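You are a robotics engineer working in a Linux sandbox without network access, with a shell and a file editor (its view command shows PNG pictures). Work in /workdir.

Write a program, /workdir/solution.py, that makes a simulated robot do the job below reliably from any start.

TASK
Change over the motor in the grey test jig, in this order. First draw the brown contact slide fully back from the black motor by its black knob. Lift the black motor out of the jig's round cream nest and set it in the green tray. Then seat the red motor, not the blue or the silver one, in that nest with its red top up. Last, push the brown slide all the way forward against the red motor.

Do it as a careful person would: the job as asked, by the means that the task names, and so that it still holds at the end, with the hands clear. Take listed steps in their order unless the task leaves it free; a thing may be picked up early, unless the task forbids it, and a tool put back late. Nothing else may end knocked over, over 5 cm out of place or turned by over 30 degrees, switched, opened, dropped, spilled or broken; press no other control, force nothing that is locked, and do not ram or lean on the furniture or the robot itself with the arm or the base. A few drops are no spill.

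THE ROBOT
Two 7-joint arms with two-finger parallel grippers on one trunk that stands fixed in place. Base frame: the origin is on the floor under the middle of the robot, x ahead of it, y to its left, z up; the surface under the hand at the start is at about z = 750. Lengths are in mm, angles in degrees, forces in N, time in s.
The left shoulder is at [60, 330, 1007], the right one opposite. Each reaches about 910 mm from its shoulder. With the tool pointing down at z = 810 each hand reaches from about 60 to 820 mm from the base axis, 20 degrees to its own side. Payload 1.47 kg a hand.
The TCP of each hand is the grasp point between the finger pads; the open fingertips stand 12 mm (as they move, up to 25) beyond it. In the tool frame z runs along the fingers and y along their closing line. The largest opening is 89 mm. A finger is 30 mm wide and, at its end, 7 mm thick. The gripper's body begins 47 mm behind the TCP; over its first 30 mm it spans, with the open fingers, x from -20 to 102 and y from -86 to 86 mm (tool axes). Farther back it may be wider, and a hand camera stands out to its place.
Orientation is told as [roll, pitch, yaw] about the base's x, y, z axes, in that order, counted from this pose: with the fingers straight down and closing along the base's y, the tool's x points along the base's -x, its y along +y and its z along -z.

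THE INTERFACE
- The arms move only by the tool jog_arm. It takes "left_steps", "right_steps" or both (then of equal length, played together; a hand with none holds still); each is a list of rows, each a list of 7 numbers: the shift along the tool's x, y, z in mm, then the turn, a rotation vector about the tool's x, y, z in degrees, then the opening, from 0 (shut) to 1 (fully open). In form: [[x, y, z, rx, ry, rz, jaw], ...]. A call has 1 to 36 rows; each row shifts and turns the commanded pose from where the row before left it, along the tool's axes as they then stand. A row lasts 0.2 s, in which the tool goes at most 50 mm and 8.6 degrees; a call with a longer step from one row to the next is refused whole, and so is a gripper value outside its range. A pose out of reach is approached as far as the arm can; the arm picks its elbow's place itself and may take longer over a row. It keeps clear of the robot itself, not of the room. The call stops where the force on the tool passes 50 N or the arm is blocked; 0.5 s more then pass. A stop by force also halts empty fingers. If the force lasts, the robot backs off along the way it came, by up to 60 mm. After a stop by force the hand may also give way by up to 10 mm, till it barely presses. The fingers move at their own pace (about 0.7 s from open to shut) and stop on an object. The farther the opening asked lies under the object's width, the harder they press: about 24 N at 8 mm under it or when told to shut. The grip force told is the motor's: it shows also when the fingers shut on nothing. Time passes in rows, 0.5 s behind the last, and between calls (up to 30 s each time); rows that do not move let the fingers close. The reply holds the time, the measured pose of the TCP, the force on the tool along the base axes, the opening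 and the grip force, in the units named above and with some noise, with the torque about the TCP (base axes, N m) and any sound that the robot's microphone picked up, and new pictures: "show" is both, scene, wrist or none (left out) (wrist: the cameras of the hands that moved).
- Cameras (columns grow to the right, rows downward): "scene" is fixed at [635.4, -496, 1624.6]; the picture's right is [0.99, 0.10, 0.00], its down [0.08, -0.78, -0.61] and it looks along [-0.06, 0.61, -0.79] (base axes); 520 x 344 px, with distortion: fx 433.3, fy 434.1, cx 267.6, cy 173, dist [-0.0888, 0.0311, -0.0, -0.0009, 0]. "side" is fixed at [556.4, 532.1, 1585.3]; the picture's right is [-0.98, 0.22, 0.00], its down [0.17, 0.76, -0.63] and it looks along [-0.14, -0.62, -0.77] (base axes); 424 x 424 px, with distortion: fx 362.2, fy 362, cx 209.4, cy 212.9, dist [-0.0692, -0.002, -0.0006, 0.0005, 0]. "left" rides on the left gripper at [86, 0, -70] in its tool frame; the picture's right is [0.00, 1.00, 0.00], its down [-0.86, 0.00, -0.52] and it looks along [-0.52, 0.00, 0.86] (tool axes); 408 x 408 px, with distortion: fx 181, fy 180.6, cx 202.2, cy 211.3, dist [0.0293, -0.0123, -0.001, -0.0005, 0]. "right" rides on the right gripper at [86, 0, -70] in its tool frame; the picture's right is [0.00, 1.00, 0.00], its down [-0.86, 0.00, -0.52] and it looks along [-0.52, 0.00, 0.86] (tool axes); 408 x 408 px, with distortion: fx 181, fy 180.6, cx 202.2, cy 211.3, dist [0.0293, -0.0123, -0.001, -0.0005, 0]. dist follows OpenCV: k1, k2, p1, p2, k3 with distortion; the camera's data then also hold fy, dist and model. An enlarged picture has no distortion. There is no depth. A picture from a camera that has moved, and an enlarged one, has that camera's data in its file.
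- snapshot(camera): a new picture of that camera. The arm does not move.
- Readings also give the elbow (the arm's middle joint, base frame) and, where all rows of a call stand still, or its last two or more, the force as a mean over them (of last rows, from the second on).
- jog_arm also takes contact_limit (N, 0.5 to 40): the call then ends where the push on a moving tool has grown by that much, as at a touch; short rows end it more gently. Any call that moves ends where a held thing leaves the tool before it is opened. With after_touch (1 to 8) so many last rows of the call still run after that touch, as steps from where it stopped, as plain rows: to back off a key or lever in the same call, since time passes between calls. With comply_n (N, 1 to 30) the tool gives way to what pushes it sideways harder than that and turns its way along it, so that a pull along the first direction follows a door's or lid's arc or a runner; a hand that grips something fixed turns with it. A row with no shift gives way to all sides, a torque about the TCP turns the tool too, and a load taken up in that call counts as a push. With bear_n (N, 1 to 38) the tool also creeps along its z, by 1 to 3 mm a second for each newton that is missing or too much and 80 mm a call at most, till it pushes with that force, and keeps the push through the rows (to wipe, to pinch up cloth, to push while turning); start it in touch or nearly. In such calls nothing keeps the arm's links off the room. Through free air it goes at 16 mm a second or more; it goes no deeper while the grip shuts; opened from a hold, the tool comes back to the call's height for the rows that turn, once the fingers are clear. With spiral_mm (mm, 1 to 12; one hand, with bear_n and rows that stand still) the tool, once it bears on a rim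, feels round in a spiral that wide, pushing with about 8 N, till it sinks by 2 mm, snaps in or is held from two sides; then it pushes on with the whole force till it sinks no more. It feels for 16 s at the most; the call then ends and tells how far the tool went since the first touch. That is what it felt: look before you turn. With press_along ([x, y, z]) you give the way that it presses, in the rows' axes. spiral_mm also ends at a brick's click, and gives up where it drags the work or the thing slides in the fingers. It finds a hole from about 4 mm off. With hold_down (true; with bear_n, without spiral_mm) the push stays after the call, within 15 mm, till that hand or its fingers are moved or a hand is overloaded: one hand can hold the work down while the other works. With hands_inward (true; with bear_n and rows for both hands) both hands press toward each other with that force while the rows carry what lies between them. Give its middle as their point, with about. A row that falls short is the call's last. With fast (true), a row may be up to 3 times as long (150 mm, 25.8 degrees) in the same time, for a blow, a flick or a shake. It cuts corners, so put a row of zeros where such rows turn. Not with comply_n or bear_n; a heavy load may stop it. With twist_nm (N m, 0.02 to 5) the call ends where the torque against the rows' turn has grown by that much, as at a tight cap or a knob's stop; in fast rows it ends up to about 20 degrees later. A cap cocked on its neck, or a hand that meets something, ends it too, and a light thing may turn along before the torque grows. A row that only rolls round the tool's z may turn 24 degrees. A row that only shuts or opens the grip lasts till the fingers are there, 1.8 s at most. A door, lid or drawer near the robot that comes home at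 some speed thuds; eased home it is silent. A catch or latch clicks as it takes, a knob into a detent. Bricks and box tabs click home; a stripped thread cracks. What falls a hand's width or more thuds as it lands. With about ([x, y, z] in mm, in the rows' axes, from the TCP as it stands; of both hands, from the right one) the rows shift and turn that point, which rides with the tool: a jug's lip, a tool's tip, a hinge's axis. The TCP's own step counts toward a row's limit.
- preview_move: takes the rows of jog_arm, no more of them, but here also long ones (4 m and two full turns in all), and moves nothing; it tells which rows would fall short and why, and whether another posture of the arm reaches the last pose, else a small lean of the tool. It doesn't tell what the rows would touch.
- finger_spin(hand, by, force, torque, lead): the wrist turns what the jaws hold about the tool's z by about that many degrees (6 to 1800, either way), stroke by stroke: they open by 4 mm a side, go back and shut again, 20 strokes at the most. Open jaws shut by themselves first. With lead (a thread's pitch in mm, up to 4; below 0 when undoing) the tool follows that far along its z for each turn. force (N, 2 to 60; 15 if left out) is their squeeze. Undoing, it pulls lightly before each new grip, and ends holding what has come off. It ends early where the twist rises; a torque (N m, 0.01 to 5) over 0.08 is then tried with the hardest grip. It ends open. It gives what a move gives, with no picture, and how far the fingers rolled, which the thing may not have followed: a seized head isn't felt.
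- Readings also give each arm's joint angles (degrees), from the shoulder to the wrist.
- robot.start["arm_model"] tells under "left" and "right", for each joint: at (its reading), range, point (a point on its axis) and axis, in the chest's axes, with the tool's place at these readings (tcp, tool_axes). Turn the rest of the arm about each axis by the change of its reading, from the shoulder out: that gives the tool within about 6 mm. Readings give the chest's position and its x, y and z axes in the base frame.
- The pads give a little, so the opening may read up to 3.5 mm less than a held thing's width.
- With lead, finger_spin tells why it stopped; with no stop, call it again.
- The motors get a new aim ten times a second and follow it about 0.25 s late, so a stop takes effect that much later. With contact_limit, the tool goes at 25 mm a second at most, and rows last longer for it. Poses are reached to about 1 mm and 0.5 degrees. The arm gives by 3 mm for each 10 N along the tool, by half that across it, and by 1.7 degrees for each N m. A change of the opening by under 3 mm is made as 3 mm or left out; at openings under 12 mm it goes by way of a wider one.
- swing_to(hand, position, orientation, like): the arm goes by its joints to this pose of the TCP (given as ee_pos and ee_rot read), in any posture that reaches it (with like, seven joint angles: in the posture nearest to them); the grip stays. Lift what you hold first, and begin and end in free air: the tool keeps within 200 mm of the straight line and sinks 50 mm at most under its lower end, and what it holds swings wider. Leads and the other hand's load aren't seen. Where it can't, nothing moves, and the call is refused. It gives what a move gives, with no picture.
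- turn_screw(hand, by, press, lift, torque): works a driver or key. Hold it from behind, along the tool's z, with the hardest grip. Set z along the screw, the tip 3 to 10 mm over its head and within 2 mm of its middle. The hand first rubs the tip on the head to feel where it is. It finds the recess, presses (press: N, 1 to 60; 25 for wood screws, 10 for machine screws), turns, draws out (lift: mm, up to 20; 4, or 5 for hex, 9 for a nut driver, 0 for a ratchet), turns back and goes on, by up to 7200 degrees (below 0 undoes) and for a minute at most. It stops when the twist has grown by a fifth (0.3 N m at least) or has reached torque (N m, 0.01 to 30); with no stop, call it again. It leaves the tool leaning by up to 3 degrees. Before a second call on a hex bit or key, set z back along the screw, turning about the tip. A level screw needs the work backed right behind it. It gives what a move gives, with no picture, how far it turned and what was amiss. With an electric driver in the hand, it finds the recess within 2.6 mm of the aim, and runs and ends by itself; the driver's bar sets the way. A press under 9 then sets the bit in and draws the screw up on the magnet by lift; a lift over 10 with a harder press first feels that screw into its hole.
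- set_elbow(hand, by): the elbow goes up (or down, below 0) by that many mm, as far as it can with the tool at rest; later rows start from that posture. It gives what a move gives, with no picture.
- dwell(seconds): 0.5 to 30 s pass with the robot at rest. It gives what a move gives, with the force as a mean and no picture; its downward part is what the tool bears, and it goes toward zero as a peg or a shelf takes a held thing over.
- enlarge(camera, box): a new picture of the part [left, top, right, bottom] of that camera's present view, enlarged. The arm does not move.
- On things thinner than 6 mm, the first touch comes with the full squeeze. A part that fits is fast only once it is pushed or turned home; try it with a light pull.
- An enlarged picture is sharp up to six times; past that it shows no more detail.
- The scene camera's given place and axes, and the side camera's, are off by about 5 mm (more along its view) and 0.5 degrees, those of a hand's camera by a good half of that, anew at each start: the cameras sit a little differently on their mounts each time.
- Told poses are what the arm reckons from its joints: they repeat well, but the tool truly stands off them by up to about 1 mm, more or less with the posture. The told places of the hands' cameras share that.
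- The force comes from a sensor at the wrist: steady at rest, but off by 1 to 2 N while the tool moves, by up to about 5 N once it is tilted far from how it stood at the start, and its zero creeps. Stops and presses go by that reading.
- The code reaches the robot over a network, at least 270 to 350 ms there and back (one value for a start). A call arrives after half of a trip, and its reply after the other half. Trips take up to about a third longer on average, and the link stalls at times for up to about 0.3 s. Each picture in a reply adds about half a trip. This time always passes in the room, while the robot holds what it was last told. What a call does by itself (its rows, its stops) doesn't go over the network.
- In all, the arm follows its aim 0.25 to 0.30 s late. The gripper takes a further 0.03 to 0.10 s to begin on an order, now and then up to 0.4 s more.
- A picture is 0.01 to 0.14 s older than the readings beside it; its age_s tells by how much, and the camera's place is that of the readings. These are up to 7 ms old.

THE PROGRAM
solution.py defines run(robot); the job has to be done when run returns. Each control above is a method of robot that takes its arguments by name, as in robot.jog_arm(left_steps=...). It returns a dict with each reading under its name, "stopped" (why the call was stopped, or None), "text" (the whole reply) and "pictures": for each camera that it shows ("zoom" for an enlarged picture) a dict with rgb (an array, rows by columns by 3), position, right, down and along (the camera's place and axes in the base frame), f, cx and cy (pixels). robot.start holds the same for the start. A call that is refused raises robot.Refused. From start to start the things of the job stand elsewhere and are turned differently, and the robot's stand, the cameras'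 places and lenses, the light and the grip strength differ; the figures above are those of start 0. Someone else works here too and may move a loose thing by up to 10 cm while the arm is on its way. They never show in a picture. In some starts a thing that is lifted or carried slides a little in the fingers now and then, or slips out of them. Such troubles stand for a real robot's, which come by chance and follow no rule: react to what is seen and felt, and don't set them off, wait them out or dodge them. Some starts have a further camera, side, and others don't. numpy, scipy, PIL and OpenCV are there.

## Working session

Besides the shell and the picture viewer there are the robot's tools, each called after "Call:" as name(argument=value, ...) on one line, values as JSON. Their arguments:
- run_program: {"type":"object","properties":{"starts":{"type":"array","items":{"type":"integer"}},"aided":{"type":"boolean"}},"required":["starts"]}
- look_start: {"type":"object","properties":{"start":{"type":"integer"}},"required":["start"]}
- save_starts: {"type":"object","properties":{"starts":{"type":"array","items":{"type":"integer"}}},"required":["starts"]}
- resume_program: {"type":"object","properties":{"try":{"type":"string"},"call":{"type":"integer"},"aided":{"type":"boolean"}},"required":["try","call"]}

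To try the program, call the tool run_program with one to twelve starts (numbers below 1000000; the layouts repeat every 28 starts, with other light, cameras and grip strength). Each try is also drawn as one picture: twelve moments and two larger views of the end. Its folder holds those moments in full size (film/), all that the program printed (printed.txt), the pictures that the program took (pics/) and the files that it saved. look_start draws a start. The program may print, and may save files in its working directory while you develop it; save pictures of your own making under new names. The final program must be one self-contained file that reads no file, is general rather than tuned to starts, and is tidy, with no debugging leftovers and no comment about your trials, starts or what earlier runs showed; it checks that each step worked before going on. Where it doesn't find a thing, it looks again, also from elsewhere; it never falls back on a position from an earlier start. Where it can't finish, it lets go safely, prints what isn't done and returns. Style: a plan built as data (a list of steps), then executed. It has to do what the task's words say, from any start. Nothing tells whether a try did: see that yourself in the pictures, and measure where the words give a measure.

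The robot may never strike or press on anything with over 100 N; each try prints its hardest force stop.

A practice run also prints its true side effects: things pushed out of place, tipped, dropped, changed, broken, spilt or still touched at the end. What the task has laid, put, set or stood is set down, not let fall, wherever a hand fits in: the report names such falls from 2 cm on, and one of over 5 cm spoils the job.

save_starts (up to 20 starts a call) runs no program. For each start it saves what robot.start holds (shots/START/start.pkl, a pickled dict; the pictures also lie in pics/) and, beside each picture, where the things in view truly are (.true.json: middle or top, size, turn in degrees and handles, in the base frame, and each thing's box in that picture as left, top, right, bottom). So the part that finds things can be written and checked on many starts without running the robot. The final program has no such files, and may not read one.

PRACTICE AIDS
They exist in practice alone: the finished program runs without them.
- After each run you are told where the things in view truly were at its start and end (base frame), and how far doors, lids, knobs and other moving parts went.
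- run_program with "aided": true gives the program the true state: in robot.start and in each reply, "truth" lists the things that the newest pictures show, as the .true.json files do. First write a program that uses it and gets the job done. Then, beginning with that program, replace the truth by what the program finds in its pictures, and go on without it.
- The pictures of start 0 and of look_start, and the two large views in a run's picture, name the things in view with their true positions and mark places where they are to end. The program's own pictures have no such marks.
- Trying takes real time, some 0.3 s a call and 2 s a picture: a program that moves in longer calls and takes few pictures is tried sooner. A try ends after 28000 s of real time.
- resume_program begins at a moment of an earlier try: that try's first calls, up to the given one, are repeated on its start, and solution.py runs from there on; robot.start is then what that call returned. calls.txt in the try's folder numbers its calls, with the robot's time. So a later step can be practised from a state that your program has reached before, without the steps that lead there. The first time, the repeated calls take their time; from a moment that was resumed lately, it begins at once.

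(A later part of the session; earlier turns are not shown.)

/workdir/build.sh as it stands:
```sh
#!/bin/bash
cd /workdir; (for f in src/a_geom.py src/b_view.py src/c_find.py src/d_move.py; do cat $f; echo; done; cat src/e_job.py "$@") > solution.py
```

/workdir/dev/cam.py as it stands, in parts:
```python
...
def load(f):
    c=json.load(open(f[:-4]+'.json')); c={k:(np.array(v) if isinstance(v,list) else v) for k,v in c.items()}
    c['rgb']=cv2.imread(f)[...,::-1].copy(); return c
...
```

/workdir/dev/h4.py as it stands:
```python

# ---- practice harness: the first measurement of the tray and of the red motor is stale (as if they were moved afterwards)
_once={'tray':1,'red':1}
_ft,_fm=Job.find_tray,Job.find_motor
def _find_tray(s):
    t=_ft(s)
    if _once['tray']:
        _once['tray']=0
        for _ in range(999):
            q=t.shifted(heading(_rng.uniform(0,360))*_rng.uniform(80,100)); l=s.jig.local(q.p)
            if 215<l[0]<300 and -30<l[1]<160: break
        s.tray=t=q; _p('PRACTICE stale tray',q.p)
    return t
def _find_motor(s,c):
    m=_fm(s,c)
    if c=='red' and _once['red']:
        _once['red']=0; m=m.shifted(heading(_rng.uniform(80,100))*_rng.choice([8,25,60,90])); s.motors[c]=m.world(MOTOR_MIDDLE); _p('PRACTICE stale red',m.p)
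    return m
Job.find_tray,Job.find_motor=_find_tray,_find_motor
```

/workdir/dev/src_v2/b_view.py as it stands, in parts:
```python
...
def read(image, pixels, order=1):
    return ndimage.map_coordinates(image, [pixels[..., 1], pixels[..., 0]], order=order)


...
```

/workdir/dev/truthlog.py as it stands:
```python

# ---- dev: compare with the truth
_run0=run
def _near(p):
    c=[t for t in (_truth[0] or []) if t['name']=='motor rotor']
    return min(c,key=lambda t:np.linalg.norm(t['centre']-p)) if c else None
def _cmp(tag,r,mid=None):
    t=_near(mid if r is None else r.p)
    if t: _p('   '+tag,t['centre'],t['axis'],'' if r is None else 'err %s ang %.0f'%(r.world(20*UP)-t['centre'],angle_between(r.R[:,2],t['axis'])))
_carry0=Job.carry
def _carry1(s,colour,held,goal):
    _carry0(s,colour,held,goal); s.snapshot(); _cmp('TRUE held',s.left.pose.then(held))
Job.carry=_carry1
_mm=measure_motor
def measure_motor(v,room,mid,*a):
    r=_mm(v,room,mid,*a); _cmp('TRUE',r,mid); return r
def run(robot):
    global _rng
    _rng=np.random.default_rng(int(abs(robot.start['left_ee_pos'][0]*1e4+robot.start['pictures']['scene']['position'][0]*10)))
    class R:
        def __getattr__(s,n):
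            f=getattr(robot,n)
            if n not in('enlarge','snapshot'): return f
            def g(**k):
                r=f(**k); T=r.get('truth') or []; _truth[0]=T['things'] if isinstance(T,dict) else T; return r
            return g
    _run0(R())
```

```bash
cd /workdir && unset KS; export OMP_NUM_THREADS=1; python dev/dry2.py 0; python dev/dry2.py 1 | grep -E "FAIL|!|sw [1-9]"; python dev/dry2.py 2 | grep -E "FAIL|!|sw [1-9]"
```

```text
0 [515. -30.] J[89 52 62 150] L[59 21 11 87] B[43 9 8 87] 5 C[35 5 50 58] R[65 27 12 91] E[29 8 3 87] | rows 773 sw 0
1 [565. -30.] J[79 47 64 148] L[61 25 19 84] B[34 23 23 84] 18 C[40 19 51 77] R[45 42 26 91] E[24 11 7 84] | rows 797 sw 0
2 [565. -30.] J[66 30 69 150] L[61 25 19 84] B[56 23 17 84] 0 C[34 13 41 64] R[41 27 21 90] E[24 10 7 84] | rows 770 sw 0
3 [565. -30.] J[74 42 61 154] L[61 25 19 84] B[34 23 26 84] 26 C[34 15 62 75] R[66 38 27 91] E[24 11 7 84] | rows 817 sw 0
4 [615. -30.] J[66 35 71 154] L[47 21 33 73] B[28 21 33 81] 25 C[33 26 55 85] R[58 38 42 94] E[24 8 10 81] | rows 817 sw 0
5 [515. -30.] J[87 50 60 152] L[59 22 10 87] B[43 9 10 87] 10 C[30 10 48 60] R[62 24 10 91] E[29 9 3 87] | rows 773 sw 0
6 [565.  20.] J[59 28 74 154] L[54 23 12 85] B[39 13 6 85] -4 C[29 9 33 62] R[39 19 10 90] E[17 14 6 85] | rows 754 sw 0
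7 [565.  20.] J[106 80 94 168] L[54 23 12 85] B[39 13 6 85] 0 C[15 6 42 54] R[44 13 6 90] E[17 13 6 85] | rows 738 sw 0
8 [615. -30.] J[61 28 67 152] L[47 22 34 73] B[44 22 34 80] 21 C[40 23 53 84] R[33 33 37 91] E[24 9 11 81] | rows 790 sw 0
9 [565. -30.] J[65 30 68 150] L[61 26 19 84] B[87 49 40 84] -26 C[38 20 45 85] R[44 24 18 90] E[24 10 7 84] | rows 814 sw 0
10 [515. -80.] J[73 35 33 150] L[68 26 17 84] B[37 20 23 84] 22 C[45 27 55 85] R[60 20 13 90] E[30 11 7 84] | rows 814 sw 0
11 [615. -30.] J[71 42 59 151] L[47 21 33 73] B[33 21 33 81] 22 C[39 15 38 72] R[34 28 37 92] E[24 9 11 81] | rows 755 sw 0
12 [565. -30.] J[75 42 61 153] L[61 25 19 84] B[34 23 23 84] 21 C[34 26 55 85] R[71 43 31 91] E[24 10 7 84] | rows 840 sw 0
13 [615. -30.] J[65 34 71 154] L[47 22 34 73] B[44 22 34 81] 23 C[31 15 38 67] R[46 24 37 89] E[24 9 11 80] | rows 760 sw 0
14 [515. -30.] J[99 58 85 158] L[58 20 11 87] B[43 8 9 87] 2 C[28 7 47 58] R[62 24 10 91] E[29 9 3 87] | rows 780 sw 0
15 [565. -30.] J[66 29 69 150] L[61 25 19 84] B[33 22 23 84] 22 C[31 16 42 84] R[72 44 31 91] E[24 11 7 84] | rows 841 sw 0
16 [615. -30.] J[72 43 60 154] L[47 22 34 73] B[44 22 34 80] 22 C[30 21 55 83] R[58 37 42 94] E[24 9 11 81] | rows 804 sw 0
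17 [515.  20.] J[53 17 83 152] L[63 30 13 89] B[89 62 51 89] -40 C[27 12 35 70] R[46 13 4 89] E[26 7 2 88] | rows 728 sw 0
18 [615. -30.] J[71 42 59 153] L[48 21 33 72] B[44 21 33 81] 20 C[43 23 51 84] R[33 38 37 94] E[24 9 11 81] | rows 767 sw 0
19 [565. -30.] J[74 38 75 153] L[61 25 19 84] B[34 23 26 84] 26 C[36 18 62 78] R[68 40 29 91] E[24 11 7 84] | rows 841 sw 0
20 [615. -30.] J[65 34 71 154] L[47 22 34 73] B[44 22 34 80] 21 C[38 15 38 72] R[34 29 37 92] E[24 8 11 81] | rows 769 sw 0
21 [565. -30.] J[75 42 61 152] L[61 25 19 84] B[34 23 23 84] 21 C[39 15 60 74] R[67 39 28 91] E[24 10 7 84] | rows 815 sw 0
22 [515. -30.] J[81 44 74 152] L[58 20 11 87] B[43 9 9 87] 9 C[32 8 48 59] R[61 23 10 90] E[29 9 3 87] | rows 780 sw 0
23 [565. -30.] J[80 47 65 149] L[61 26 19 84] B[33 22 22 84] 19 C[40 18 53 76] R[45 41 25 91] E[24 10 7 84] | rows 789 sw 0
24 [615. -30.] J[66 35 71 154] L[48 21 33 72] B[29 21 33 81] 25 C[39 24 57 83] R[34 34 37 91] E[24 9 11 81] | rows 791 sw 0
25 [565. -30.] J[75 42 61 152] L[61 25 19 84] B[33 23 21 84] 18 C[42 20 53 83] R[44 49 31 92] E[24 10 7 84] | rows 787 sw 0
26 [565. -30.] J[75 42 61 152] L[61 25 19 84] B[36 23 24 84] 24 C[43 20 61 79] R[54 24 29 90] E[24 11 7 84] | rows 826 sw 0
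27 [565. -30.] J[75 39 75 153] L[61 25 19 84] B[33 23 22 84] 19 C[37 23 52 84] R[45 27 30 91] E[24 11 7 84] | rows 831 sw 0
```

```bash
cd /workdir && ./build.sh dev/trace.py dev/truthlog.py dev/h4.py; cat dev/ev.py
```

```text
exec(open('/workdir/dev/base.py').read())
from multiprocessing import Pool
from collections import Counter
def one(f):
    V,(room,mid,col),T=loadm(f); t0=time.time(); m=measure_motor(V,room,mid,col); dt=time.time()-t0
    c=[t for t in T if t['name']=='motor rotor']
    def other(t):
        l=room.jig.local(t['centre'])[:2]
        return min(np.linalg.norm(l-p) for p in [(-43,222),(-41,159)]+[(-130,163)]*(col=='black'))<5 or (col=='red' and l[0]>150)
    c=[t for t in c if not other(t)]; name=f.split('/')[1][:3]+'*'+f.split('start')[1].split('_')[0].replace('/',':')
    t=min(c,key=lambda t:np.linalg.norm(t['centre']-mid)) if c else None
    d=np.linalg.norm((t['centre']-5*np.array(t['axis'])-mid)[:2]) if t else 999
    if m is None: return ('none-ok' if d>42 else 'MISS',name,'%.0f'%d,dt,0)
    q=fit_motor(V,m,col,[1,1,1,2,2],(1.5,))[1]+.4*find_leads(V,m)[1]
    if t is None: return ('FALSE',name,'%.2f'%q,dt,q)
    e=np.linalg.norm(m.world(20*UP)-t['centre']); a=angle_between(m.R[:,2],t['axis'])
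    return ('ok' if e<3 and a<8 else 'WRONG',name,'d%.0f e%.1f a%.0f q%.2f'%(d,e,a,q),dt,q)
if __name__=='__main__':
    F=sorted(sum((glob.glob('runs/%s/k*measure_motor*'%a) for a in sys.argv[1:]),[]))
    with Pool(2) as p: R=p.map(one,F)
    print(Counter(r[0] for r in R),'max time %.1f'%max(r[3] for r in R),'lowest ok',np.sort([100*r[4] for r in R if r[0]=='ok'])[:8])
    for r in R:
        if r[0].isupper(): print(*r[:3])
```

Call:
run_program(starts=[353,350,345,346], aided=true)

```text
start 353: the program ran to its end; ended at 291 s after 132 calls; force stops 0; side effects: none; picture: runs/024_start353/film.png
truly, at the start (base frame, mm): run test jig contact slide middle [515.0, -30.0, 815.0], slid to 36.0 (shut 0.0, open 36.0); nutless brushless motor middle [496.0, 20.0, 802.0], turned -90.0 degrees; tested motor tray top [857.0, 44.0, 754.0], turned 73.0 degrees; nutless brushless motor middle [366.0, 185.0, 758.0], turned -96.0 degrees; run test jig nest top [515.0, 20.0, 797.0], turned -90.0 degrees; run test jig throttle dial middle [410.0, -140.0, 798.0], turned to 0.0 degrees (shut 0.0, open 150.0); motor rotor middle [515.0, 20.0, 817.0], turned to 0.0 degrees (shut 0.0, open 360.0); spare test lead middle [717.0, -210.0, 1117.0], turned -90.0 degrees; spare test lead middle [717.0, -240.0, 1107.0], turned -90.0 degrees; spare test lead middle [717.0, -270.0, 1097.0], turned -90.0 degrees; motor rotor middle [385.0, 183.0, 774.0], turned to 0.0 degrees (shut 0.0, open 360.0); spare test lead middle [717.0, -300.0, 1087.0], turned -90.0 degrees; motor rotor middle [474.0, 179.0, 774.0], turned to 0.0 degrees (shut 0.0, open 360.0); untested motor tray middle [410.0, 212.0, 757.0], turned -90.0 degrees; spare test lead middle [717.0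, -330.0, 1117.0], turned -90.0 degrees; motor rotor middle [472.0, 242.0, 774.0], turned to 0.0 degrees (shut 0.0, open 360.0)
truly, at the end (base frame, mm): run test jig contact slide middle [515.0, -30.0, 815.0], slid to 36.0 (shut 0.0, open 36.0); nutless brushless motor middle [838.0, 44.0, 759.0], turned -79.0 degrees; tested motor tray top [857.0, 44.0, 754.0], turned 73.0 degrees; nutless brushless motor middle [496.0, 20.0, 802.0], turned -89.0 degrees; run test jig nest top [515.0, 20.0, 797.0], turned -90.0 degrees; motor rotor middle [472.0, 242.0, 774.0], turned to -0.0 degrees (shut 0.0, open 360.0); motor rotor middle [474.0, 179.0, 774.0], turned to -0.0 degrees (shut 0.0, open 360.0); untested motor tray middle [410.0, 212.0, 757.0], turned -90.0 degrees; nutless brushless motor middle [453.0, 242.0, 758.0], turned -91.0 degrees; nutless brushless motor middle [455.0, 177.0, 758.0], turned -85.0 degrees; motor rotor middle [515.0, 20.0, 817.0], turned to -0.8 degrees (shut 0.0, open 360.0); motor tray pack middle [458.0, 450.0, 715.0], turned -90.0 degrees; clip lead middle [332.0, -347.0, 729.0]; clip lead middle [321.0, -332.0, 726.0]; clip lead middle [312.0, -320.0, 725.0]; run test jig throttle dial middle [410.0, -140.0, 798.0], turned to 0.0 degrees (shut 0.0, open 150.0)
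truly, parts that move: run test jig contact slide slides from 0 (shut) to 36 (open) mm: 36 at the start, -0 to 36 on the way, 36 at the end; run test jig throttle dial turns from 0 (shut) to 150 (open) degrees: 0 at the start, 0 to 0 on the way, 0 at the end; motor rotor turns from 0 (shut) to 360 (open) degrees: 0 at the start, -0.9 to 0 on the way, -0.8 at the end; motor rotor turns from 0 (shut) to 360 (open) degrees: 0 at the start, -0.1 to 0 on the way, -0.1 at the end; motor rotor turns from 0 (shut) to 360 (open) degrees: 0 at the start, 0 to 0 on the way, -0 at the end; motor rotor turns from 0 (shut) to 360 (open) degrees: 0 at the start, 0 to 0 on the way, -0 at the end; motor rotor turns from 0 (shut) to 360 (open) degrees: 0 at the start, 0 to 0 on the way, 0 at the end; motor rotor turns from 0 (shut) to 360 (open) degrees: 0.1 at the start, 0.1 to 0.1 on the way, 0.1 at the end
Done: find the jig
Done: draw the slide back
Done: set the black motor in the green tray
  the red motor is no longer where it was
Done: seat the red motor in the nest
Done: push the slide forward
Done: take the hands clear

start 350: the program ran to its end; ended at 301 s after 133 calls; force stops 0; side effects: none; picture: runs/024_start350/film.png
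truly, at the start (base frame, mm): run test jig contact slide middle [515.0, -80.0, 815.0], slid to 36.0 (shut 0.0, open 36.0); nutless brushless motor middle [496.0, -30.0, 802.0], turned -90.0 degrees; tested motor tray top [807.0, 90.0, 754.0], turned 106.0 degrees; nutless brushless motor middle [366.0, 135.0, 758.0], turned -96.0 degrees; run test jig nest top [515.0, -30.0, 797.0], turned -90.0 degrees; motor rotor middle [472.0, 192.0, 774.0], turned to 0.0 degrees (shut 0.0, open 360.0); motor rotor middle [385.0, 133.0, 774.0], turned to 0.0 degrees (shut 0.0, open 360.0); motor rotor middle [474.0, 129.0, 774.0], turned to 0.0 degrees (shut 0.0, open 360.0); nutless brushless motor middle [453.0, 192.0, 758.0], turned -91.0 degrees; untested motor tray middle [410.0, 162.0, 757.0], turned -90.0 degrees; nutless brushless motor middle [455.0, 127.0, 758.0], turned -84.0 degrees; run test jig throttle dial middle [410.0, -190.0, 798.0], turned to 0.0 degrees (shut 0.0, open 150.0); motor rotor middle [515.0, -30.0, 817.0], turned to 0.0 degrees (shut 0.0, open 360.0); motor tray pack middle [458.0, 400.0, 715.0], turned -90.0 degrees; spare test lead middle [717.0, -260.0, 1117.0], turned -90.0 degrees; spare test lead middle [717.0, -290.0, 1107.0], turned -90.0 degrees
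truly, at the end (base frame, mm): run test jig contact slide middle [515.0, -80.0, 815.0], slid to 36.0 (shut 0.0, open 36.0); nutless brushless motor middle [745.0, 101.0, 759.0], turned 13.0 degrees; tested motor tray top [807.0, 90.0, 754.0], turned 106.0 degrees; nutless brushless motor middle [497.0, -32.0, 802.0], turned -86.0 degrees; run test jig nest top [515.0, -30.0, 797.0], turned -90.0 degrees; motor rotor middle [472.0, 192.0, 774.0], turned to -0.0 degrees (shut 0.0, open 360.0); nutless brushless motor middle [453.0, 192.0, 758.0], turned -91.0 degrees; untested motor tray middle [410.0, 162.0, 757.0], turned -90.0 degrees; motor rotor middle [474.0, 129.0, 774.0], turned to -0.0 degrees (shut 0.0, open 360.0); nutless brushless motor middle [455.0, 127.0, 758.0], turned -85.0 degrees; motor tray pack middle [458.0, 400.0, 715.0], turned -90.0 degrees; clip lead middle [332.0, -396.0, 729.0]; clip lead middle [321.0, -382.0, 726.0]; run test jig throttle dial middle [410.0, -190.0, 798.0], turned to 0.0 degrees (shut 0.0, open 150.0); clip lead middle [312.0, -369.0, 725.0]; motor rotor middle [516.0, -31.0, 817.0], turned to 1.9 degrees (shut 0.0, open 360.0)
truly, parts that move: run test jig contact slide slides from 0 (shut) to 36 (open) mm: 36 at the start, -0 to 36 on the way, 36 at the end; motor rotor turns from 0 (shut) to 360 (open) degrees: 0 at the start, 0 to 0 on the way, -0 at the end; motor rotor turns from 0 (shut) to 360 (open) degrees: 0 at the start, 0 to 0 on the way, 0 at the end; motor rotor turns from 0 (shut) to 360 (open) degrees: 0 at the start, 0 to 0 on the way, -0 at the end; run test jig throttle dial turns from 0 (shut) to 150 (open) degrees: 0 at the start, 0 to 0 on the way, 0 at the end; motor rotor turns from 0 (shut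) to 360 (open) degrees: 0 at the start, 0 to 0 on the way, 0 at the end; motor rotor turns from 0 (shut) to 360 (open) degrees: 0.3 at the start, 0.3 to 0.3 on the way, 0.3 at the end; motor rotor turns from 0 (shut) to 360 (open) degrees: 0.3 at the start, 0.3 to 0.3 on the way, 0.3 at the end
Done: find the jig
Done: draw the slide back
Done: set the black motor in the green tray
  the red motor is no longer where it was
Done: seat the red motor in the nest
Done: push the slide forward
Done: take the hands clear

start 345: the program ran to its end; ended at 328 s after 151 calls; force stops 0; side effects: none; picture: runs/024_start345/film.png
truly, at the start (base frame, mm): run test jig contact slide middle [565.0, -80.0, 815.0], slid to 36.0 (shut 0.0, open 36.0); nutless brushless motor middle [546.0, -30.0, 802.0], turned -90.0 degrees; tested motor tray top [881.0, -36.0, 754.0], turned 102.0 degrees; nutless brushless motor middle [416.0, 135.0, 758.0], turned -96.0 degrees; run test jig nest top [565.0, -30.0, 797.0], turned -90.0 degrees; run test jig throttle dial middle [460.0, -190.0, 798.0], turned to 0.0 degrees (shut 0.0, open 150.0); motor rotor middle [435.0, 133.0, 774.0], turned to 0.0 degrees (shut 0.0, open 360.0); motor rotor middle [524.0, 129.0, 774.0], turned to 0.0 degrees (shut 0.0, open 360.0); motor rotor middle [522.0, 192.0, 774.0], turned to 0.0 degrees (shut 0.0, open 360.0); untested motor tray middle [460.0, 162.0, 757.0], turned -90.0 degrees; nutless brushless motor middle [505.0, 127.0, 758.0], turned -85.0 degrees; nutless brushless motor middle [503.0, 192.0, 758.0], turned -91.0 degrees; motor rotor middle [565.0, -30.0, 817.0], turned to 0.0 degrees (shut 0.0, open 360.0); clip lead middle [362.0, -370.0, 725.0];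 clip lead middle [371.0, -382.0, 726.0]; spare test lead middle [767.0, -260.0, 1117.0], turned -90.0 degrees
truly, at the end (base frame, mm): run test jig contact slide middle [565.0, -80.0, 815.0], slid to 36.0 (shut 0.0, open 36.0); nutless brushless motor middle [837.0, 4.0, 759.0], turned -79.0 degrees; tested motor tray top [881.0, -36.0, 754.0], turned 102.0 degrees; nutless brushless motor middle [546.0, -32.0, 802.0], turned -86.0 degrees; run test jig nest top [565.0, -30.0, 797.0], turned -90.0 degrees; motor rotor middle [522.0, 192.0, 774.0], turned to -0.0 degrees (shut 0.0, open 360.0); untested motor tray middle [460.0, 162.0, 757.0], turned -90.0 degrees; nutless brushless motor middle [503.0, 192.0, 758.0], turned -91.0 degrees; motor rotor middle [524.0, 129.0, 774.0], turned to -0.0 degrees (shut 0.0, open 360.0); nutless brushless motor middle [505.0, 127.0, 758.0], turned -85.0 degrees; motor tray pack middle [508.0, 400.0, 715.0], turned -90.0 degrees; clip lead middle [382.0, -397.0, 729.0]; clip lead middle [371.0, -382.0, 726.0]; clip lead middle [362.0, -370.0, 725.0]; run test jig throttle dial middle [460.0, -190.0, 798.0], turned to 0.0 degrees (shut 0.0, open 150.0); motor rotor middle [565.0, -31.0, 817.0], turned to 3.5 degrees (shut 0.0, open 360.0)
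truly, parts that move: run test jig contact slide slides from 0 (shut) to 36 (open) mm: 36 at the start, -0 to 36 on the way, 36 at the end; run test jig throttle dial turns from 0 (shut) to 150 (open) degrees: 0 at the start, 0 to 0 on the way, 0 at the end; motor rotor turns from 0 (shut) to 360 (open) degrees: 0 at the start, 0 to 0 on the way, -0 at the end; motor rotor turns from 0 (shut) to 360 (open) degrees: 0 at the start, 0 to 0 on the way, -0 at the end; motor rotor turns from 0 (shut) to 360 (open) degrees: 0 at the start, 0 to 0 on the way, -0 at the end; motor rotor turns from 0 (shut) to 360 (open) degrees: 0 at the start, 0 to 0 on the way, 0 at the end; motor rotor turns from 0 (shut) to 360 (open) degrees: 0.2 at the start, 0.2 to 3.6 on the way, 3.5 at the end; motor rotor turns from 0 (shut) to 360 (open) degrees: 0.2 at the start, 0.2 to 0.2 on the way, 0.2 at the end
Done: find the jig
Done: draw the slide back
  a move ended early: stopped in row 17 (left hand): the held thing left the tool; the commanded pose is now the measured one
Done: set the black motor in the green tray
  the red motor is no longer where it was
Done: seat the red motor in the nest
Done: push the slide forward
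Done: take the hands clear

start 346: the program ran to its end; ended at 277 s after 125 calls; force stops 0; side effects: none; picture: runs/024_start346/film.png
truly, at the start (base frame, mm): run test jig contact slide middle [515.0, -130.0, 815.0], slid to 36.0 (shut 0.0, open 36.0); nutless brushless motor middle [496.0, -80.0, 802.0], turned -90.0 degrees; tested motor tray top [846.0, -83.0, 754.0], turned -174.0 degrees; nutless brushless motor middle [366.0, 85.0, 758.0], turned -96.0 degrees; run test jig nest top [515.0, -80.0, 797.0], turned -90.0 degrees; run test jig throttle dial middle [410.0, -240.0, 798.0], turned to 0.0 degrees (shut 0.0, open 150.0); motor rotor middle [515.0, -80.0, 817.0], turned to 0.0 degrees (shut 0.0, open 360.0); motor rotor middle [385.0, 83.0, 774.0], turned to 0.0 degrees (shut 0.0, open 360.0); spare test lead middle [717.0, -310.0, 1117.0], turned -90.0 degrees; motor rotor middle [472.0, 142.0, 774.0], turned to 0.0 degrees (shut 0.0, open 360.0); spare test lead middle [717.0, -340.0, 1107.0], turned -90.0 degrees; motor rotor middle [474.0, 79.0, 774.0], turned to 0.0 degrees (shut 0.0, open 360.0); untested motor tray middle [410.0, 112.0, 757.0], turned -90.0 degrees; spare test lead middle [717.0, -370.0, 1097.0], turned -90.0 degrees; nutless brushless motor middle [453.0, 142.0, 758.0], turned -91.0 degrees; nutless brushless motor middle [455.0, 77.0, 758.0], turned -85.0 degrees
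truly, at the end (base frame, mm): run test jig contact slide middle [515.0, -130.0, 815.0], slid to 36.0 (shut 0.0, open 36.0); nutless brushless motor middle [812.0, -59.0, 759.0], turned -75.0 degrees; tested motor tray top [846.0, -83.0, 754.0], turned -174.0 degrees; nutless brushless motor middle [497.0, -81.0, 802.0], turned -90.0 degrees; run test jig nest top [515.0, -80.0, 797.0], turned -90.0 degrees; motor rotor middle [472.0, 142.0, 774.0], turned to 0.0 degrees (shut 0.0, open 360.0); motor tray pack middle [458.0, 350.0, 715.0], turned -90.0 degrees; nutless brushless motor middle [453.0, 142.0, 758.0], turned -91.0 degrees; untested motor tray middle [410.0, 112.0, 757.0], turned -90.0 degrees; motor rotor middle [474.0, 79.0, 774.0], turned to 0.0 degrees (shut 0.0, open 360.0); run test jig throttle dial middle [410.0, -240.0, 798.0], turned to 0.0 degrees (shut 0.0, open 150.0); nutless brushless motor middle [455.0, 77.0, 758.0], turned -85.0 degrees; clip lead middle [332.0, -447.0, 729.0]; clip lead middle [312.0, -420.0, 725.0]; clip lead middle [321.0, -432.0, 726.0]; motor rotor middle [516.0, -80.0, 817.0], turned to -0.9 degrees (shut 0.0, open 360.0)
truly, parts that move: run test jig contact slide slides from 0 (shut) to 36 (open) mm: 36 at the start, -0 to 36 on the way, 36 at the end; run test jig throttle dial turns from 0 (shut) to 150 (open) degrees: 0 at the start, 0 to 0 on the way, 0 at the end; motor rotor turns from 0 (shut) to 360 (open) degrees: 0 at the start, 0 to 0 on the way, 0 at the end; motor rotor turns from 0 (shut) to 360 (open) degrees: 0 at the start, 0 to 0 on the way, 0 at the end; motor rotor turns from 0 (shut) to 360 (open) degrees: 0 at the start, 0 to 0 on the way, 0 at the end; motor rotor turns from 0 (shut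) to 360 (open) degrees: 0 at the start, 0 to 0 on the way, 0 at the end; motor rotor turns from 0 (shut) to 360 (open) degrees: 0.1 at the start, 0.1 to 0.1 on the way, 0.1 at the end; motor rotor turns from 0 (shut) to 360 (open) degrees: 0.5 at the start, 0.5 to 0.5 on the way, 0.5 at the end
Done: find the jig
Done: draw the slide back
Done: set the black motor in the green tray
  the red motor is no longer where it was
Done: seat the red motor in the nest
Done: push the slide forward
Done: take the hands clear
```

```bash
cd /workdir && cat > dev/jm.py <<'EOF'
import pickle,glob,sys,numpy as np
for d in sorted(sum((glob.glob('runs/%s/jogs.pkl'%a) for a in sys.argv[1:]),[])):
    M,J=pickle.load(open(d,'rb')); q=np.array([j[7] for j in J if j[0]=='left']); print(d.split('/')[1],q.min(0).round(),q.max(0).round(),'swings',open(d.replace('jogs.pkl','calls.txt')).read().count('swing'))
EOF
python dev/jm.py '024*'; python dev/tr.py runs/024_start350 | head -40
```

```text
024_start345 [   2.  -30.  -36.   44.  -30.  -14. -148.] [ 72.  75.  31. 138.  58.  72. 133.] swings 0
024_start346 [   3.  -34.  -42.   40.  -30.  -15. -152.] [ 81.  78.  33. 142.  62.  74.  90.] swings 0
024_start350 [  -8.  -31.  -46.   40.  -41.  -14. -148.] [ 83.  69.  32. 149.  59.  79.  90.] swings 0
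024_start353 [ -16.  -27.  -33.   51.  -11.  -25. -154.] [ 66.  72.  60. 155.  84.  73.  90.] swings 0
== runs/024_start350Traceback (most recent call last):
  File "/workdir/dev/tr.py", line 4, in <module>
    for l in open('/workdir/runs/%s/trace.txt'%d):
             ~~~~^^^^^^^^^^^^^^^^^^^^^^^^^^^^^^^^
FileNotFoundError: [Errno 2] No such file or directory: '/workdir/runs/runs/024_start350/trace.txt'
```

View /workdir/runs/024_start346/film.png

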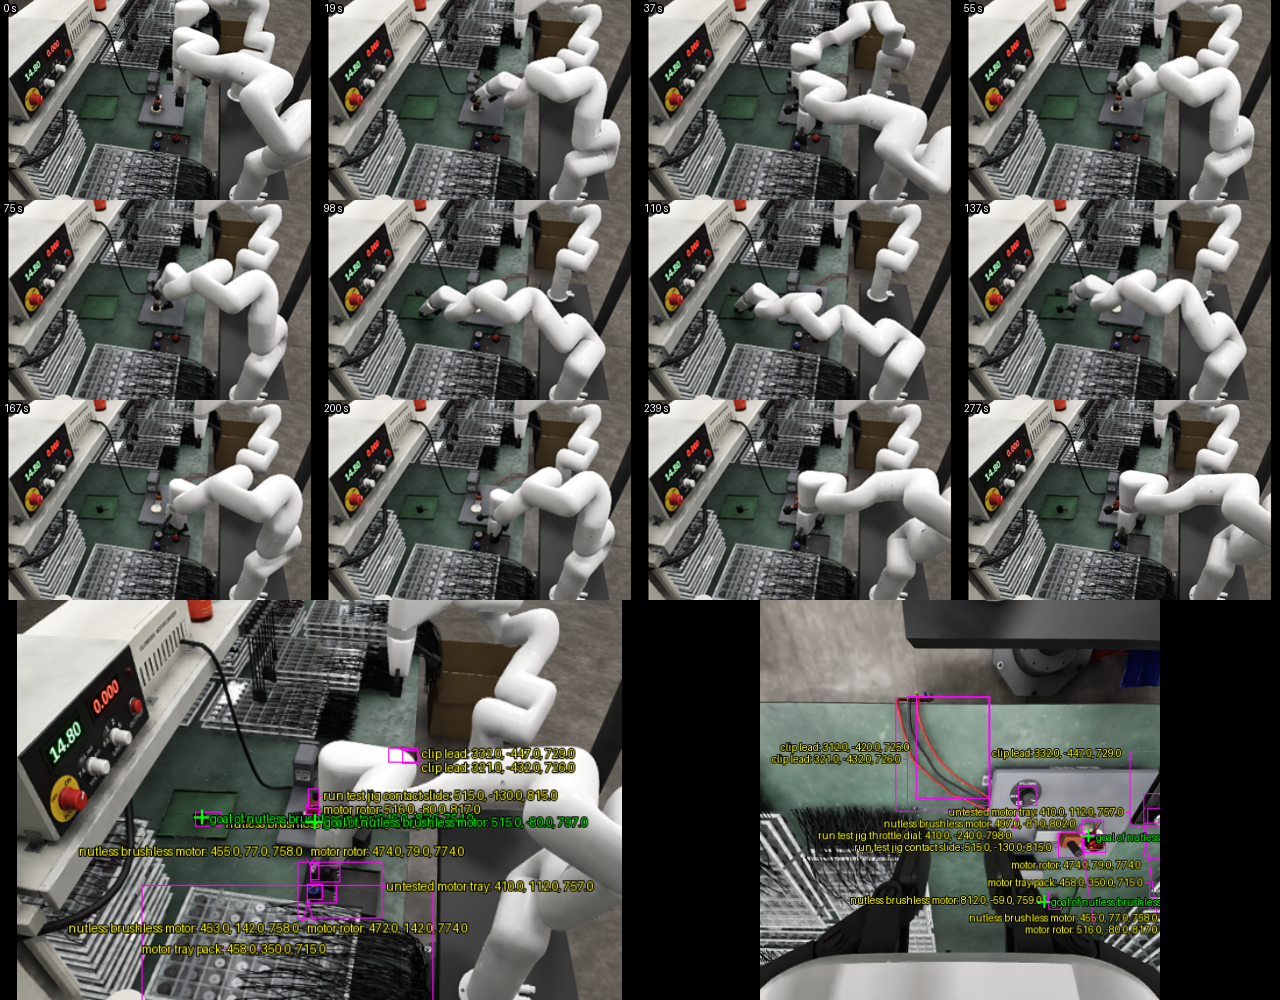

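```bash
cd /workdir && ./build.sh && python - <<'EOF'
import ast,re,collections
s=open('solution.py').read(); t=ast.parse(s)
names=[n.name for n in ast.walk(t) if isinstance(n,(ast.FunctionDef,ast.ClassDef))]+[x.id for n in t.body if isinstance(n,ast.Assign) for x in n.targets if isinstance(x,ast.Name)]+[a.asname or a.name for n in t.body if isinstance(n,(ast.Import,ast.ImportFrom)) for a in n.names]
print('unused',[n for n in names if len(re.findall(r'\b%s\b'%n,s))<2])
print('long',[i for i,l in enumerate(s.split('\n'),1) if len(l)>120],len(s.split('\n')))
EOF
sed -n 60,221p src/b_view.py; cat src/c_find.py
```

```text
unused []
long [] 1331
        r2 = np.minimum(x * x + y * y, 3.0)
        k = 1.0 + r2 * (k1 + r2 * (k2 + r2 * k3))
        return np.stack([x * k + 2 * p1 * x * y + p2 * (r2 + 2 * x * x),
                         y * k + 2 * p2 * x * y + p1 * (r2 + 2 * y * y)], -1) * self.f + self.centre

    def scale(self, point):
        """Pixels to the millimetre at a point."""
        return self.f[0] / max(self.eye.local(point)[2], 1.0)

    def look(self, name):
        if name not in self.looks:
            self.looks[name] = LOOKS[name](*np.moveaxis(self.rgb, -1, 0)).astype(np.float32)
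        return self.looks[name]

    def cover(self, shapes, margin):
        """1 where these convex shapes are, with a margin in pixels."""
        mask = np.zeros(self.rgb.shape[:2], np.uint8)
        for shape in shapes:
            hull = cv2.convexHull(np.clip(self.project(shape), -9000, 9000).round().astype(np.int32))
            cv2.fillConvexPoly(mask, hull, 1)
            cv2.polylines(mask, [hull], True, 1, 2 * int(margin) + 1)
        return mask

    def sample(self, name, points):
        """A look's value at points in the room, and whether each of them is in sight."""
        pixels = self.project(points)
        return read(self.look(name), pixels), read(self.free, pixels, 0) > 0


def read(image, pixels, order=1):
    return ndimage.map_coordinates(image, [pixels[..., 1], pixels[..., 0]], order=order)


def plan_grid(centre, half, step):
    """A level square of points about a centre."""
    ticks = np.arange(-half, half + step / 2, step)
    x, y = np.meshgrid(ticks, ticks, indexing="ij")
    return np.stack([x, y, np.zeros_like(x)], -1) + centre


# ---------------------------------------------------------------- outline fitting

@dataclass
class Part:
    """A convex shape in the room. With no look it only hides the parts listed before it.

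    Its outline counts only above a height, and, if it is facing some way, only from that side.
    """
    points: np.ndarray
    look: str = None
    above: float = -np.inf
    facing: np.ndarray = None

    def shows_in(self, view):
        return self.facing is None or angle_between(self.facing, view.eye.p - self.points.mean(0)) < 92.0


@dataclass
class Edges:
    """Picture edges found along a part's outline; mix makes outline points of the part's points."""
    view: View
    part: int
    mix: np.ndarray
    normals: np.ndarray
    pixels: np.ndarray
    scale: float
    searched: int

    def misses(self, parts):
        at = self.view.project(self.mix @ parts[self.part].points)
        return ((at - self.pixels) * self.normals).sum(1) / self.scale


def outline(view, points, count):
    """Evenly spaced points on a convex shape's outline, as mixes of its own, and the outward normals there."""
    pixels = view.project(points)
    hull = cv2.convexHull(pixels.astype(np.float32), returnPoints=False).ravel()
    after = np.roll(hull, -1)
    sides = pixels[after] - pixels[hull]
    lengths = np.linalg.norm(sides, axis=1) + 1e-9
    ends = np.cumsum(lengths)
    along = (np.arange(count) + 0.5) / count * ends[-1]
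    side = np.searchsorted(ends, along)
    share = (ends[side] - along) / lengths[side]
    mix = np.zeros((count, len(pixels)))
    mix[np.arange(count), hull[side]] = share
    mix[np.arange(count), after[side]] += 1.0 - share
    normals = sides[side][:, ::-1] * [1.0, -1.0] / lengths[side, None]
    return mix, normals * np.sign(((mix @ pixels - pixels.mean(0)) * normals).sum(1))[:, None]


class EdgeMap:
    """A view's edges of one look, for trying an outline at many places at once."""

    def __init__(self, view, look, origin, places):
        scale = view.scale(origin)
        rise = np.gradient(cv2.GaussianBlur(view.look(look), (0, 0), scale), 1.0 / scale)
        fall = -(rise[1] + 1j * rise[0]) * view.free
        self.view, self.size = view, np.array(fall.shape[::-1])
        self.fall = np.pad(fall / (np.abs(fall) + 0.03), [(n, n) for n in fall.shape]).astype(np.complex64).ravel()
        self.shifts = self.index(np.clip(view.project(places) - view.project(origin), -self.size, self.size))

    def index(self, pixels):
        return pixels.round().astype(int) @ [1, 3 * self.size[0]]

    def support(self, points):
        """How well the edges bear out a shape's outline, with the origin moved to each place."""
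        mix, normals = outline(self.view, points, 32)
        at = self.index(np.clip(self.view.project(mix @ points), 0, self.size - 1) + self.size)
        along = self.fall[self.shifts[:, None] + at] * (normals @ [1.0, -1j]).astype(np.complex64)
        return np.maximum(along.real - np.abs(along.imag), 0.0).mean(1)


def find_edges(view, parts, index, reach, count=64):
    """Search across a part's outline, reach mm either way, for where its look ends."""
    part = parts[index]
    mix, normals = outline(view, part.points, count)
    points = mix @ part.points
    at, scale = view.project(points), view.scale(part.points.mean(0))
    free = view.free & ~view.cover([p.points for p in parts[index + 1:] if p.shows_in(view)], 1.0 + scale)
    seen = (read(free, at, 0) > 0) & (points[:, 2] > part.above) & part.shows_in(view)
    span = np.clip(reach * scale, 2.0, 60.0)
    offsets = np.linspace(-span, span, 2 * int(4 * span) + 1)
    probes = at[:, None] + offsets[:, None] * normals[:, None]
    inner, outer = probes - 1.2 * normals[:, None], probes + 1.2 * normals[:, None]
    fall = read(view.look(part.look), inner) - read(view.look(part.look), outer)
    fall *= read(view.free, inner, 0) * read(view.free, outer, 0)
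    best = (fall * (1.0 - 0.5 * (offsets / span) ** 2)).argmax(1)
    found = seen & (fall[np.arange(count), best] > 0.06)
    return Edges(view, index, mix[found], normals[found], probes[np.arange(count), best][found],
                 scale, int(seen.sum()))


def fit_outlines(views, model, spread, reaches):
    """Adjust the numbers of model(numbers), from zero, till its parts' outlines lie on edges.

    spread tells how far each number may be expected to move. Returns the numbers
    and the share of the outlines that the pictures bear out.
    """
    spread = np.asarray(spread, float)
    numbers = np.zeros(len(spread))

    def misses(trial):
        shapes = model(trial)
        return np.concatenate([e.misses(shapes) for e in edges])

    for reach in reaches:
        parts = model(numbers)
        edges = [find_edges(view, parts, i, reach) for view in views
                 for i, part in enumerate(parts) if part.look]
        miss = misses(numbers)
        slopes = np.stack([misses(numbers + nudge) - miss for nudge in np.diag(spread) / 100], 1) * 100
        slack, change = reach / 4, np.zeros(len(spread))
        for width in (3.0, 2.0, 1.0, 1.0):
            weight = 0.25 / (slack ** 2 + ((miss + slopes @ change) / width) ** 2)
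            change = -np.linalg.solve(slopes.T * weight @ slopes + np.eye(len(spread)),
                                      slopes.T @ (weight * miss) + numbers / spread)
        numbers = numbers + change * spread
    parts = model(numbers)
    hits = sum((np.abs(e.misses(parts)) < max(0.8, 1.5 / e.scale)).sum() for e in edges)
    return numbers, hits / max(sum(e.searched for e in edges), 16 * len(views))


# ---------------------------------------------------------------- finding things

def ring_mean(values, seen, step, outer, inner=0.0):
    """About each cell of a plan, the mean over a disc or ring, and the share of it in sight."""
    radius = np.linalg.norm(plan_grid(0.0, step * np.ceil(outer / step), step), axis=-1)
    kernel = ((radius <= outer) & (radius >= inner)).astype(np.float32)
    total, share = (cv2.filter2D(layer.astype(np.float32), -1, kernel / kernel.sum(),
                                 borderType=cv2.BORDER_CONSTANT) for layer in (values * seen, seen))
    return total / np.maximum(share, 1e-3), share


def blob_scores(views, look, grid, step):
    """How much a motor-sized thing of this look stands out at each cell of a plan, in all views."""
    scores, weights = [], []
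    for view in views:
        values, seen = view.sample(look, grid)
        inside, share = ring_mean(values, seen, step, 15.0)
        scores.append(inside - ring_mean(values, seen, step, 33.0, 24.0)[0])
        weights.append(share > 0.8)
    scores, weights = np.array(scores), np.array(weights)
    mean = (scores * weights).sum(0) / np.maximum(weights.sum(0), 1)
    least = np.where(weights, scores, mean).min(0)
    return (mean + least) / 2 * np.minimum(weights.sum(0) / min(len(views), 2), 1.0)


def peaks(scores, grid, least, apart=30.0):
    """The (score, place) of the best cells, best first."""
    scores = scores.copy()
    while scores.max() > least:
        cell = np.unravel_index(scores.argmax(), scores.shape)
        yield float(scores[cell]), grid[cell]
        scores[np.linalg.norm((grid - grid[cell])[..., :2], axis=-1) < apart] = -np.inf


def spot_jig(view):
    """Rough places of the jig: a brown block with a cream ring beside it."""
    nest_z = BENCH_Z - BENCH_LEVEL
    grid = plan_grid(view.eye.p * [1, 1, 0] + [100.0, 0.0, nest_z + BLOCK_TOP], 330.0, 2.0)
    values, seen = view.sample("brown", grid)
    values = np.maximum(values - view.sample("red", grid)[0], 0.0)
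    for _, block in islice(peaks(ring_mean(values * seen, np.ones_like(seen), 2.0, 20.0)[0], grid, 0.2), 2):
        near = plan_grid(block + (RING_TOP - BLOCK_TOP) * UP, 100.0, 1.0)
        cream, visible = view.sample("cream", near)
        cream = np.clip(cream - np.median(cream[visible]), 0.0, 0.4) * (view.sample("brown", near)[0] < 0.5)
        score = ring_mean(cream, visible, 1.0, RING_R, NEST_R)[0] - ring_mean(cream, visible, 1.0, 38.0, 31.0)[0]
        score *= np.abs(np.linalg.norm((near - block)[..., :2], axis=-1) + BLOCK_Y) < 12.0
        for _, ring in islice(peaks(score, near, 0.04), 1):
            yield level_frame(ring - RING_TOP * UP, azimuth(ring - block) - 90.0)


def motor_parts(motor, colour, above=-np.inf):
    """A motor's parts; with no colour it only hides other things."""
    parts = [Part(motor.world(MOTOR_BODY), colour and "black", above)]
    if colour == "red":
        parts.append(Part(motor.world(MOTOR_CAP), "red", facing=motor.R[:, 2]))
    return parts


def jig_parts(jig, drawn):
    """The ring, and the slide drawn back by so much."""
    slide = jig.shifted(-drawn * jig.R[:, 1])
    return [Part(jig.world(RING), "cream", jig.p[2]), Part(slide.world(PINS)),
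            Part(slide.world(BLOCK), "brown"), Part(slide.world(KNOB), "grey")]


def seat_of(jig):
    """A motor's place in the nest, with its contact pads toward the slide."""
    return jig.then(level_frame(np.zeros(3), 180.0))


def fit_jig(views, rough):
    """Measure the jig and, from views at different turns of the hand, the camera's mounting error."""
    def placed(x):
        return level_frame(rough.p + x[6:9], azimuth(rough.R[:, 0]) + x[9])

    def model(x):
        views[0].camera.error = x[:6]
        motor = seat_of(placed(x)).shifted([x[11], x[12], 0.0])
        return [*jig_parts(placed(x), x[10]), *motor_parts(motor, "black", motor.p[2] + STATOR_TOP),
                Part(motor.world(MOTOR_LEADS))]

    numbers, quality = fit_outlines(views, model, [3, 3, 5, 0.3, 0.3, 0.3, 10, 10, 0.7, 10, 1, 0.5, 0.5],
                                    (14, 12, 9, 7, 5, 3, 2, 1.5, 1.5))
    return placed(numbers), quality


def fit_slide(views, jig):
    """How far the slide is drawn back, and how well that fits."""
    def fit(guess):
        numbers, quality = fit_outlines(
            views, lambda x: [*jig_parts(jig.shifted([x[1], x[2], 0.0]), guess + x[0]),
                              *motor_parts(seat_of(jig), None)], [10, 0.5, 0.5], (9, 6, 3, 1.5))
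        return guess + numbers[0], quality

    return max(map(fit, np.linspace(0.0, SLIDE_TRAVEL, 4)), key=lambda result: result[1])


def fit_motor(views, guess, colour, spread, reaches):
    """Shift a motor (three numbers) and tip it (two) onto its outline."""
    def placed(x):
        return guess.turned_about(guess.world(MOTOR_MIDDLE), guess.R[:, :2] @ x[3:]).shifted(x[:3])

    upright = guess.R[2, 2] > 0.97
    above = guess.p[2] + STATOR_TOP if upright else -np.inf
    numbers, quality = fit_outlines(views, lambda x: motor_parts(placed(x), colour, above), spread, reaches)
    return placed(numbers), quality


def find_leads(views, motor):
    """The motor turned so that its x runs along the red lead, and how plain that lead is."""
    angles = np.arange(0.0, 360.0, 1.5)
    spokes = np.array([heading(a) for a in angles])[:, None] * np.linspace(23.0, 48.0, 10)[:, None]
    points = motor.world(spokes + LEAD_HEIGHT * UP)
    red, count = 0.0, 4.0
    for view in views:
        pixels, scale = view.project(points), view.scale(motor.p)
        seen = read(view.free & ~view.cover([motor.world(MOTOR_BODY)], 2.0 * scale), pixels, 0)
        wide = ndimage.maximum_filter(view.look("red"), int(1.5 * scale) + 1)
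        red, count = red + (read(wide, pixels) * seen).sum(1), count + seen.sum(1)
    score = ndimage.gaussian_filter1d(red / count, 1.5, mode="wrap")
    return motor.then(level_frame(np.zeros(3), angles[score.argmax()])), float(score.max())


def cap_colour(views, motor):
    """Which of the four motors this is, by the colour of its edge at either end."""
    shares = [(0.3, "black")]
    for look, end in product(SPARE_COLOURS, (1.0, -1.0)):
        rim = lathe((MOTOR_R - 1.0, end * (MOTOR_TOP / 2 - 1.5))) + MOTOR_MIDDLE
        points, normals = motor.world(rim), (rim * [1, 1, 0] / MOTOR_R + end * UP) @ motor.R.T
        square_on = 0.5 if look == "silver" else 0.1  # seen aslant, a grey background would pass for silver
        values = []
        for view in views:
            value, seen = view.sample(look, points)
            toward = view.eye.p - points
            values += list(value[seen & ((normals * toward).sum(1) > square_on * np.linalg.norm(toward, axis=1))])
        if len(values) > 12:
            shares.append((np.median(values), look))
    return max(shares)[1]


def motor_at(middle, axis):
    turn = Rotation.align_vectors([axis], [UP])[0].as_matrix()
    return Frame(middle - turn @ MOTOR_MIDDLE, turn)


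def spot_spare_motors(views, room, centre):
    """The colours and middles of the spare motors that stand in view beside the jig."""
    grid = plan_grid(np.r_[centre[:2], BENCH_Z + TRAY_FLOOR + MOTOR_TOP], 220.0, 2.5)
    beside_jig = room.beside(grid)[0][:, 0].reshape(grid.shape[:2]) > MOTOR_R
    for colour in SPARE_COLOURS:
        for _, top in islice(peaks(blob_scores(views, colour, grid, 2.5) * beside_jig, grid, 0.2), 6):
            motor, lead = find_leads(views, level_frame(top - MOTOR_TOP * UP, 0.0))
            if lead > 0.2:
                yield colour, motor.world(MOTOR_MIDDLE)
                break


def spot_motors(views, room, centre, colour):
    """Middles of what looks like the motor of this colour, likeliest first."""
    grid = plan_grid(centre, 220.0, 2.5)
    level = room.level(grid)
    grid[..., 2] = level + 20.0
    scores = blob_scores(views, "black", grid, 2.5)
    if colour == "red":
        scores = 0.5 * scores + 2.0 * blob_scores(views, "red", grid + 8.0 * UP, 2.5)
    scores *= (level < room.jig.p[2] + RING_TOP + 1.0) / (1.0 + np.linalg.norm(grid - centre, axis=-1) / 400.0)
    return (place for _, place in peaks(scores, grid, 0.1, apart=40.0))


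def likely_poses(views, room, middle, colour):
    """For each way that a motor's axis may point, its likeliest pose near this place; the best first."""
    ground = plan_grid(middle, 45.0, 2.5).reshape(-1, 3)
    ground = ground[np.linalg.norm(ground - middle, axis=1) < 45.0]
    ground[:, 2] = room.level(ground)
    places = np.vstack([ground + rise * UP for rise in np.arange(12.0, 33.0, 4.0)])
    maps = {look: [EdgeMap(view, look, middle, places) for view in views] for look in {"black", colour}}
    found = []
    for tilt in np.radians(np.arange(0.0, 140.0, 15.0)):
        for toward in np.linspace(0.0, 360.0, 1 + int(23 * np.sin(tilt)), endpoint=False):
            motor = motor_at(middle, np.sin(tilt) * heading(toward) + np.cos(tilt) * UP)
            support = sum(edges.support(part.points) for part in motor_parts(motor, colour)
                          for edges in maps[part.look])
            found.append((support.max(), motor.shifted(places[support.argmax()] - middle)))
    return [motor for _, motor in sorted(found, key=lambda pair: -pair[0])]


def measure_motor(views, room, middle, colour):
    """The pose of the motor near this place, standing or fallen, or None."""
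    motor, quality = fit_motor(views, motor_at(middle, UP), colour, [8, 8, 5, 6, 6], (10, 7, 4, 2, 1.5, 1.5))
    motor, lead = find_leads(views, motor)
    if quality > 0.8 and lead > 0.35 and cap_colour(views, motor) == colour:
        return motor
    best, best_score = None, 0.72
    for guess in likely_poses(views, room, middle, colour)[:20]:
        motor, quality = fit_motor(views, guess, colour, [4, 4, 4, 12, 12], (4, 3, 2, 1.5, 1.5))
        motor, lead = find_leads(views, motor)
        score = quality + 0.4 * lead
        if score > best_score and lead > 0.1 and cap_colour(views, motor) == colour:
            best, best_score = motor, score
    return best


def measure_tray(view):
    """The green tray's place on the bench, or None."""
    step = 4.0
    grid = plan_grid(view.eye.p * [1, 1, 0] + (BENCH_Z + TRAY_RIM) * UP, 440.0, step)
    green, seen = view.sample("green", grid)
    threshold = (np.median(green[seen]) + ring_mean(green * seen, np.ones_like(seen), step, 30.0)[0].max()) / 2
    votes = (np.sign(green - threshold) * seen).astype(np.float32)
    cells = plan_grid(0.0, 160.0, step)
    best_score, rough = 0.0, None
    for yaw in range(0, 180, 5):
        beyond = (np.abs(level_frame(np.zeros(3), yaw).local(cells)[..., :2]) - TRAY_HALF).max(-1)
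        pattern = np.where(beyond < 0.0, 1.0, np.where(beyond < 16.0, -1.0, 0.0)).astype(np.float32)
        scores = cv2.filter2D(votes, -1, pattern / np.abs(pattern).sum(), borderType=cv2.BORDER_CONSTANT)
        for best_score, place in islice(peaks(scores, grid, max(best_score, 0.25)), 1):
            rough = level_frame(place - TRAY_RIM * UP, yaw)
    if rough is None:
        return None
    box = corners((*-TRAY_HALF, 0.0), (*TRAY_HALF, TRAY_RIM))

    def placed(x):
        return rough.then(level_frame([x[0], x[1], 0.0], x[2]))

    numbers, quality = fit_outlines([view], lambda x: [Part(placed(x).world(box), "green")],
                                    [6, 6, 4], (10, 6, 4))
    return placed(numbers) if quality > 0.4 else None
```

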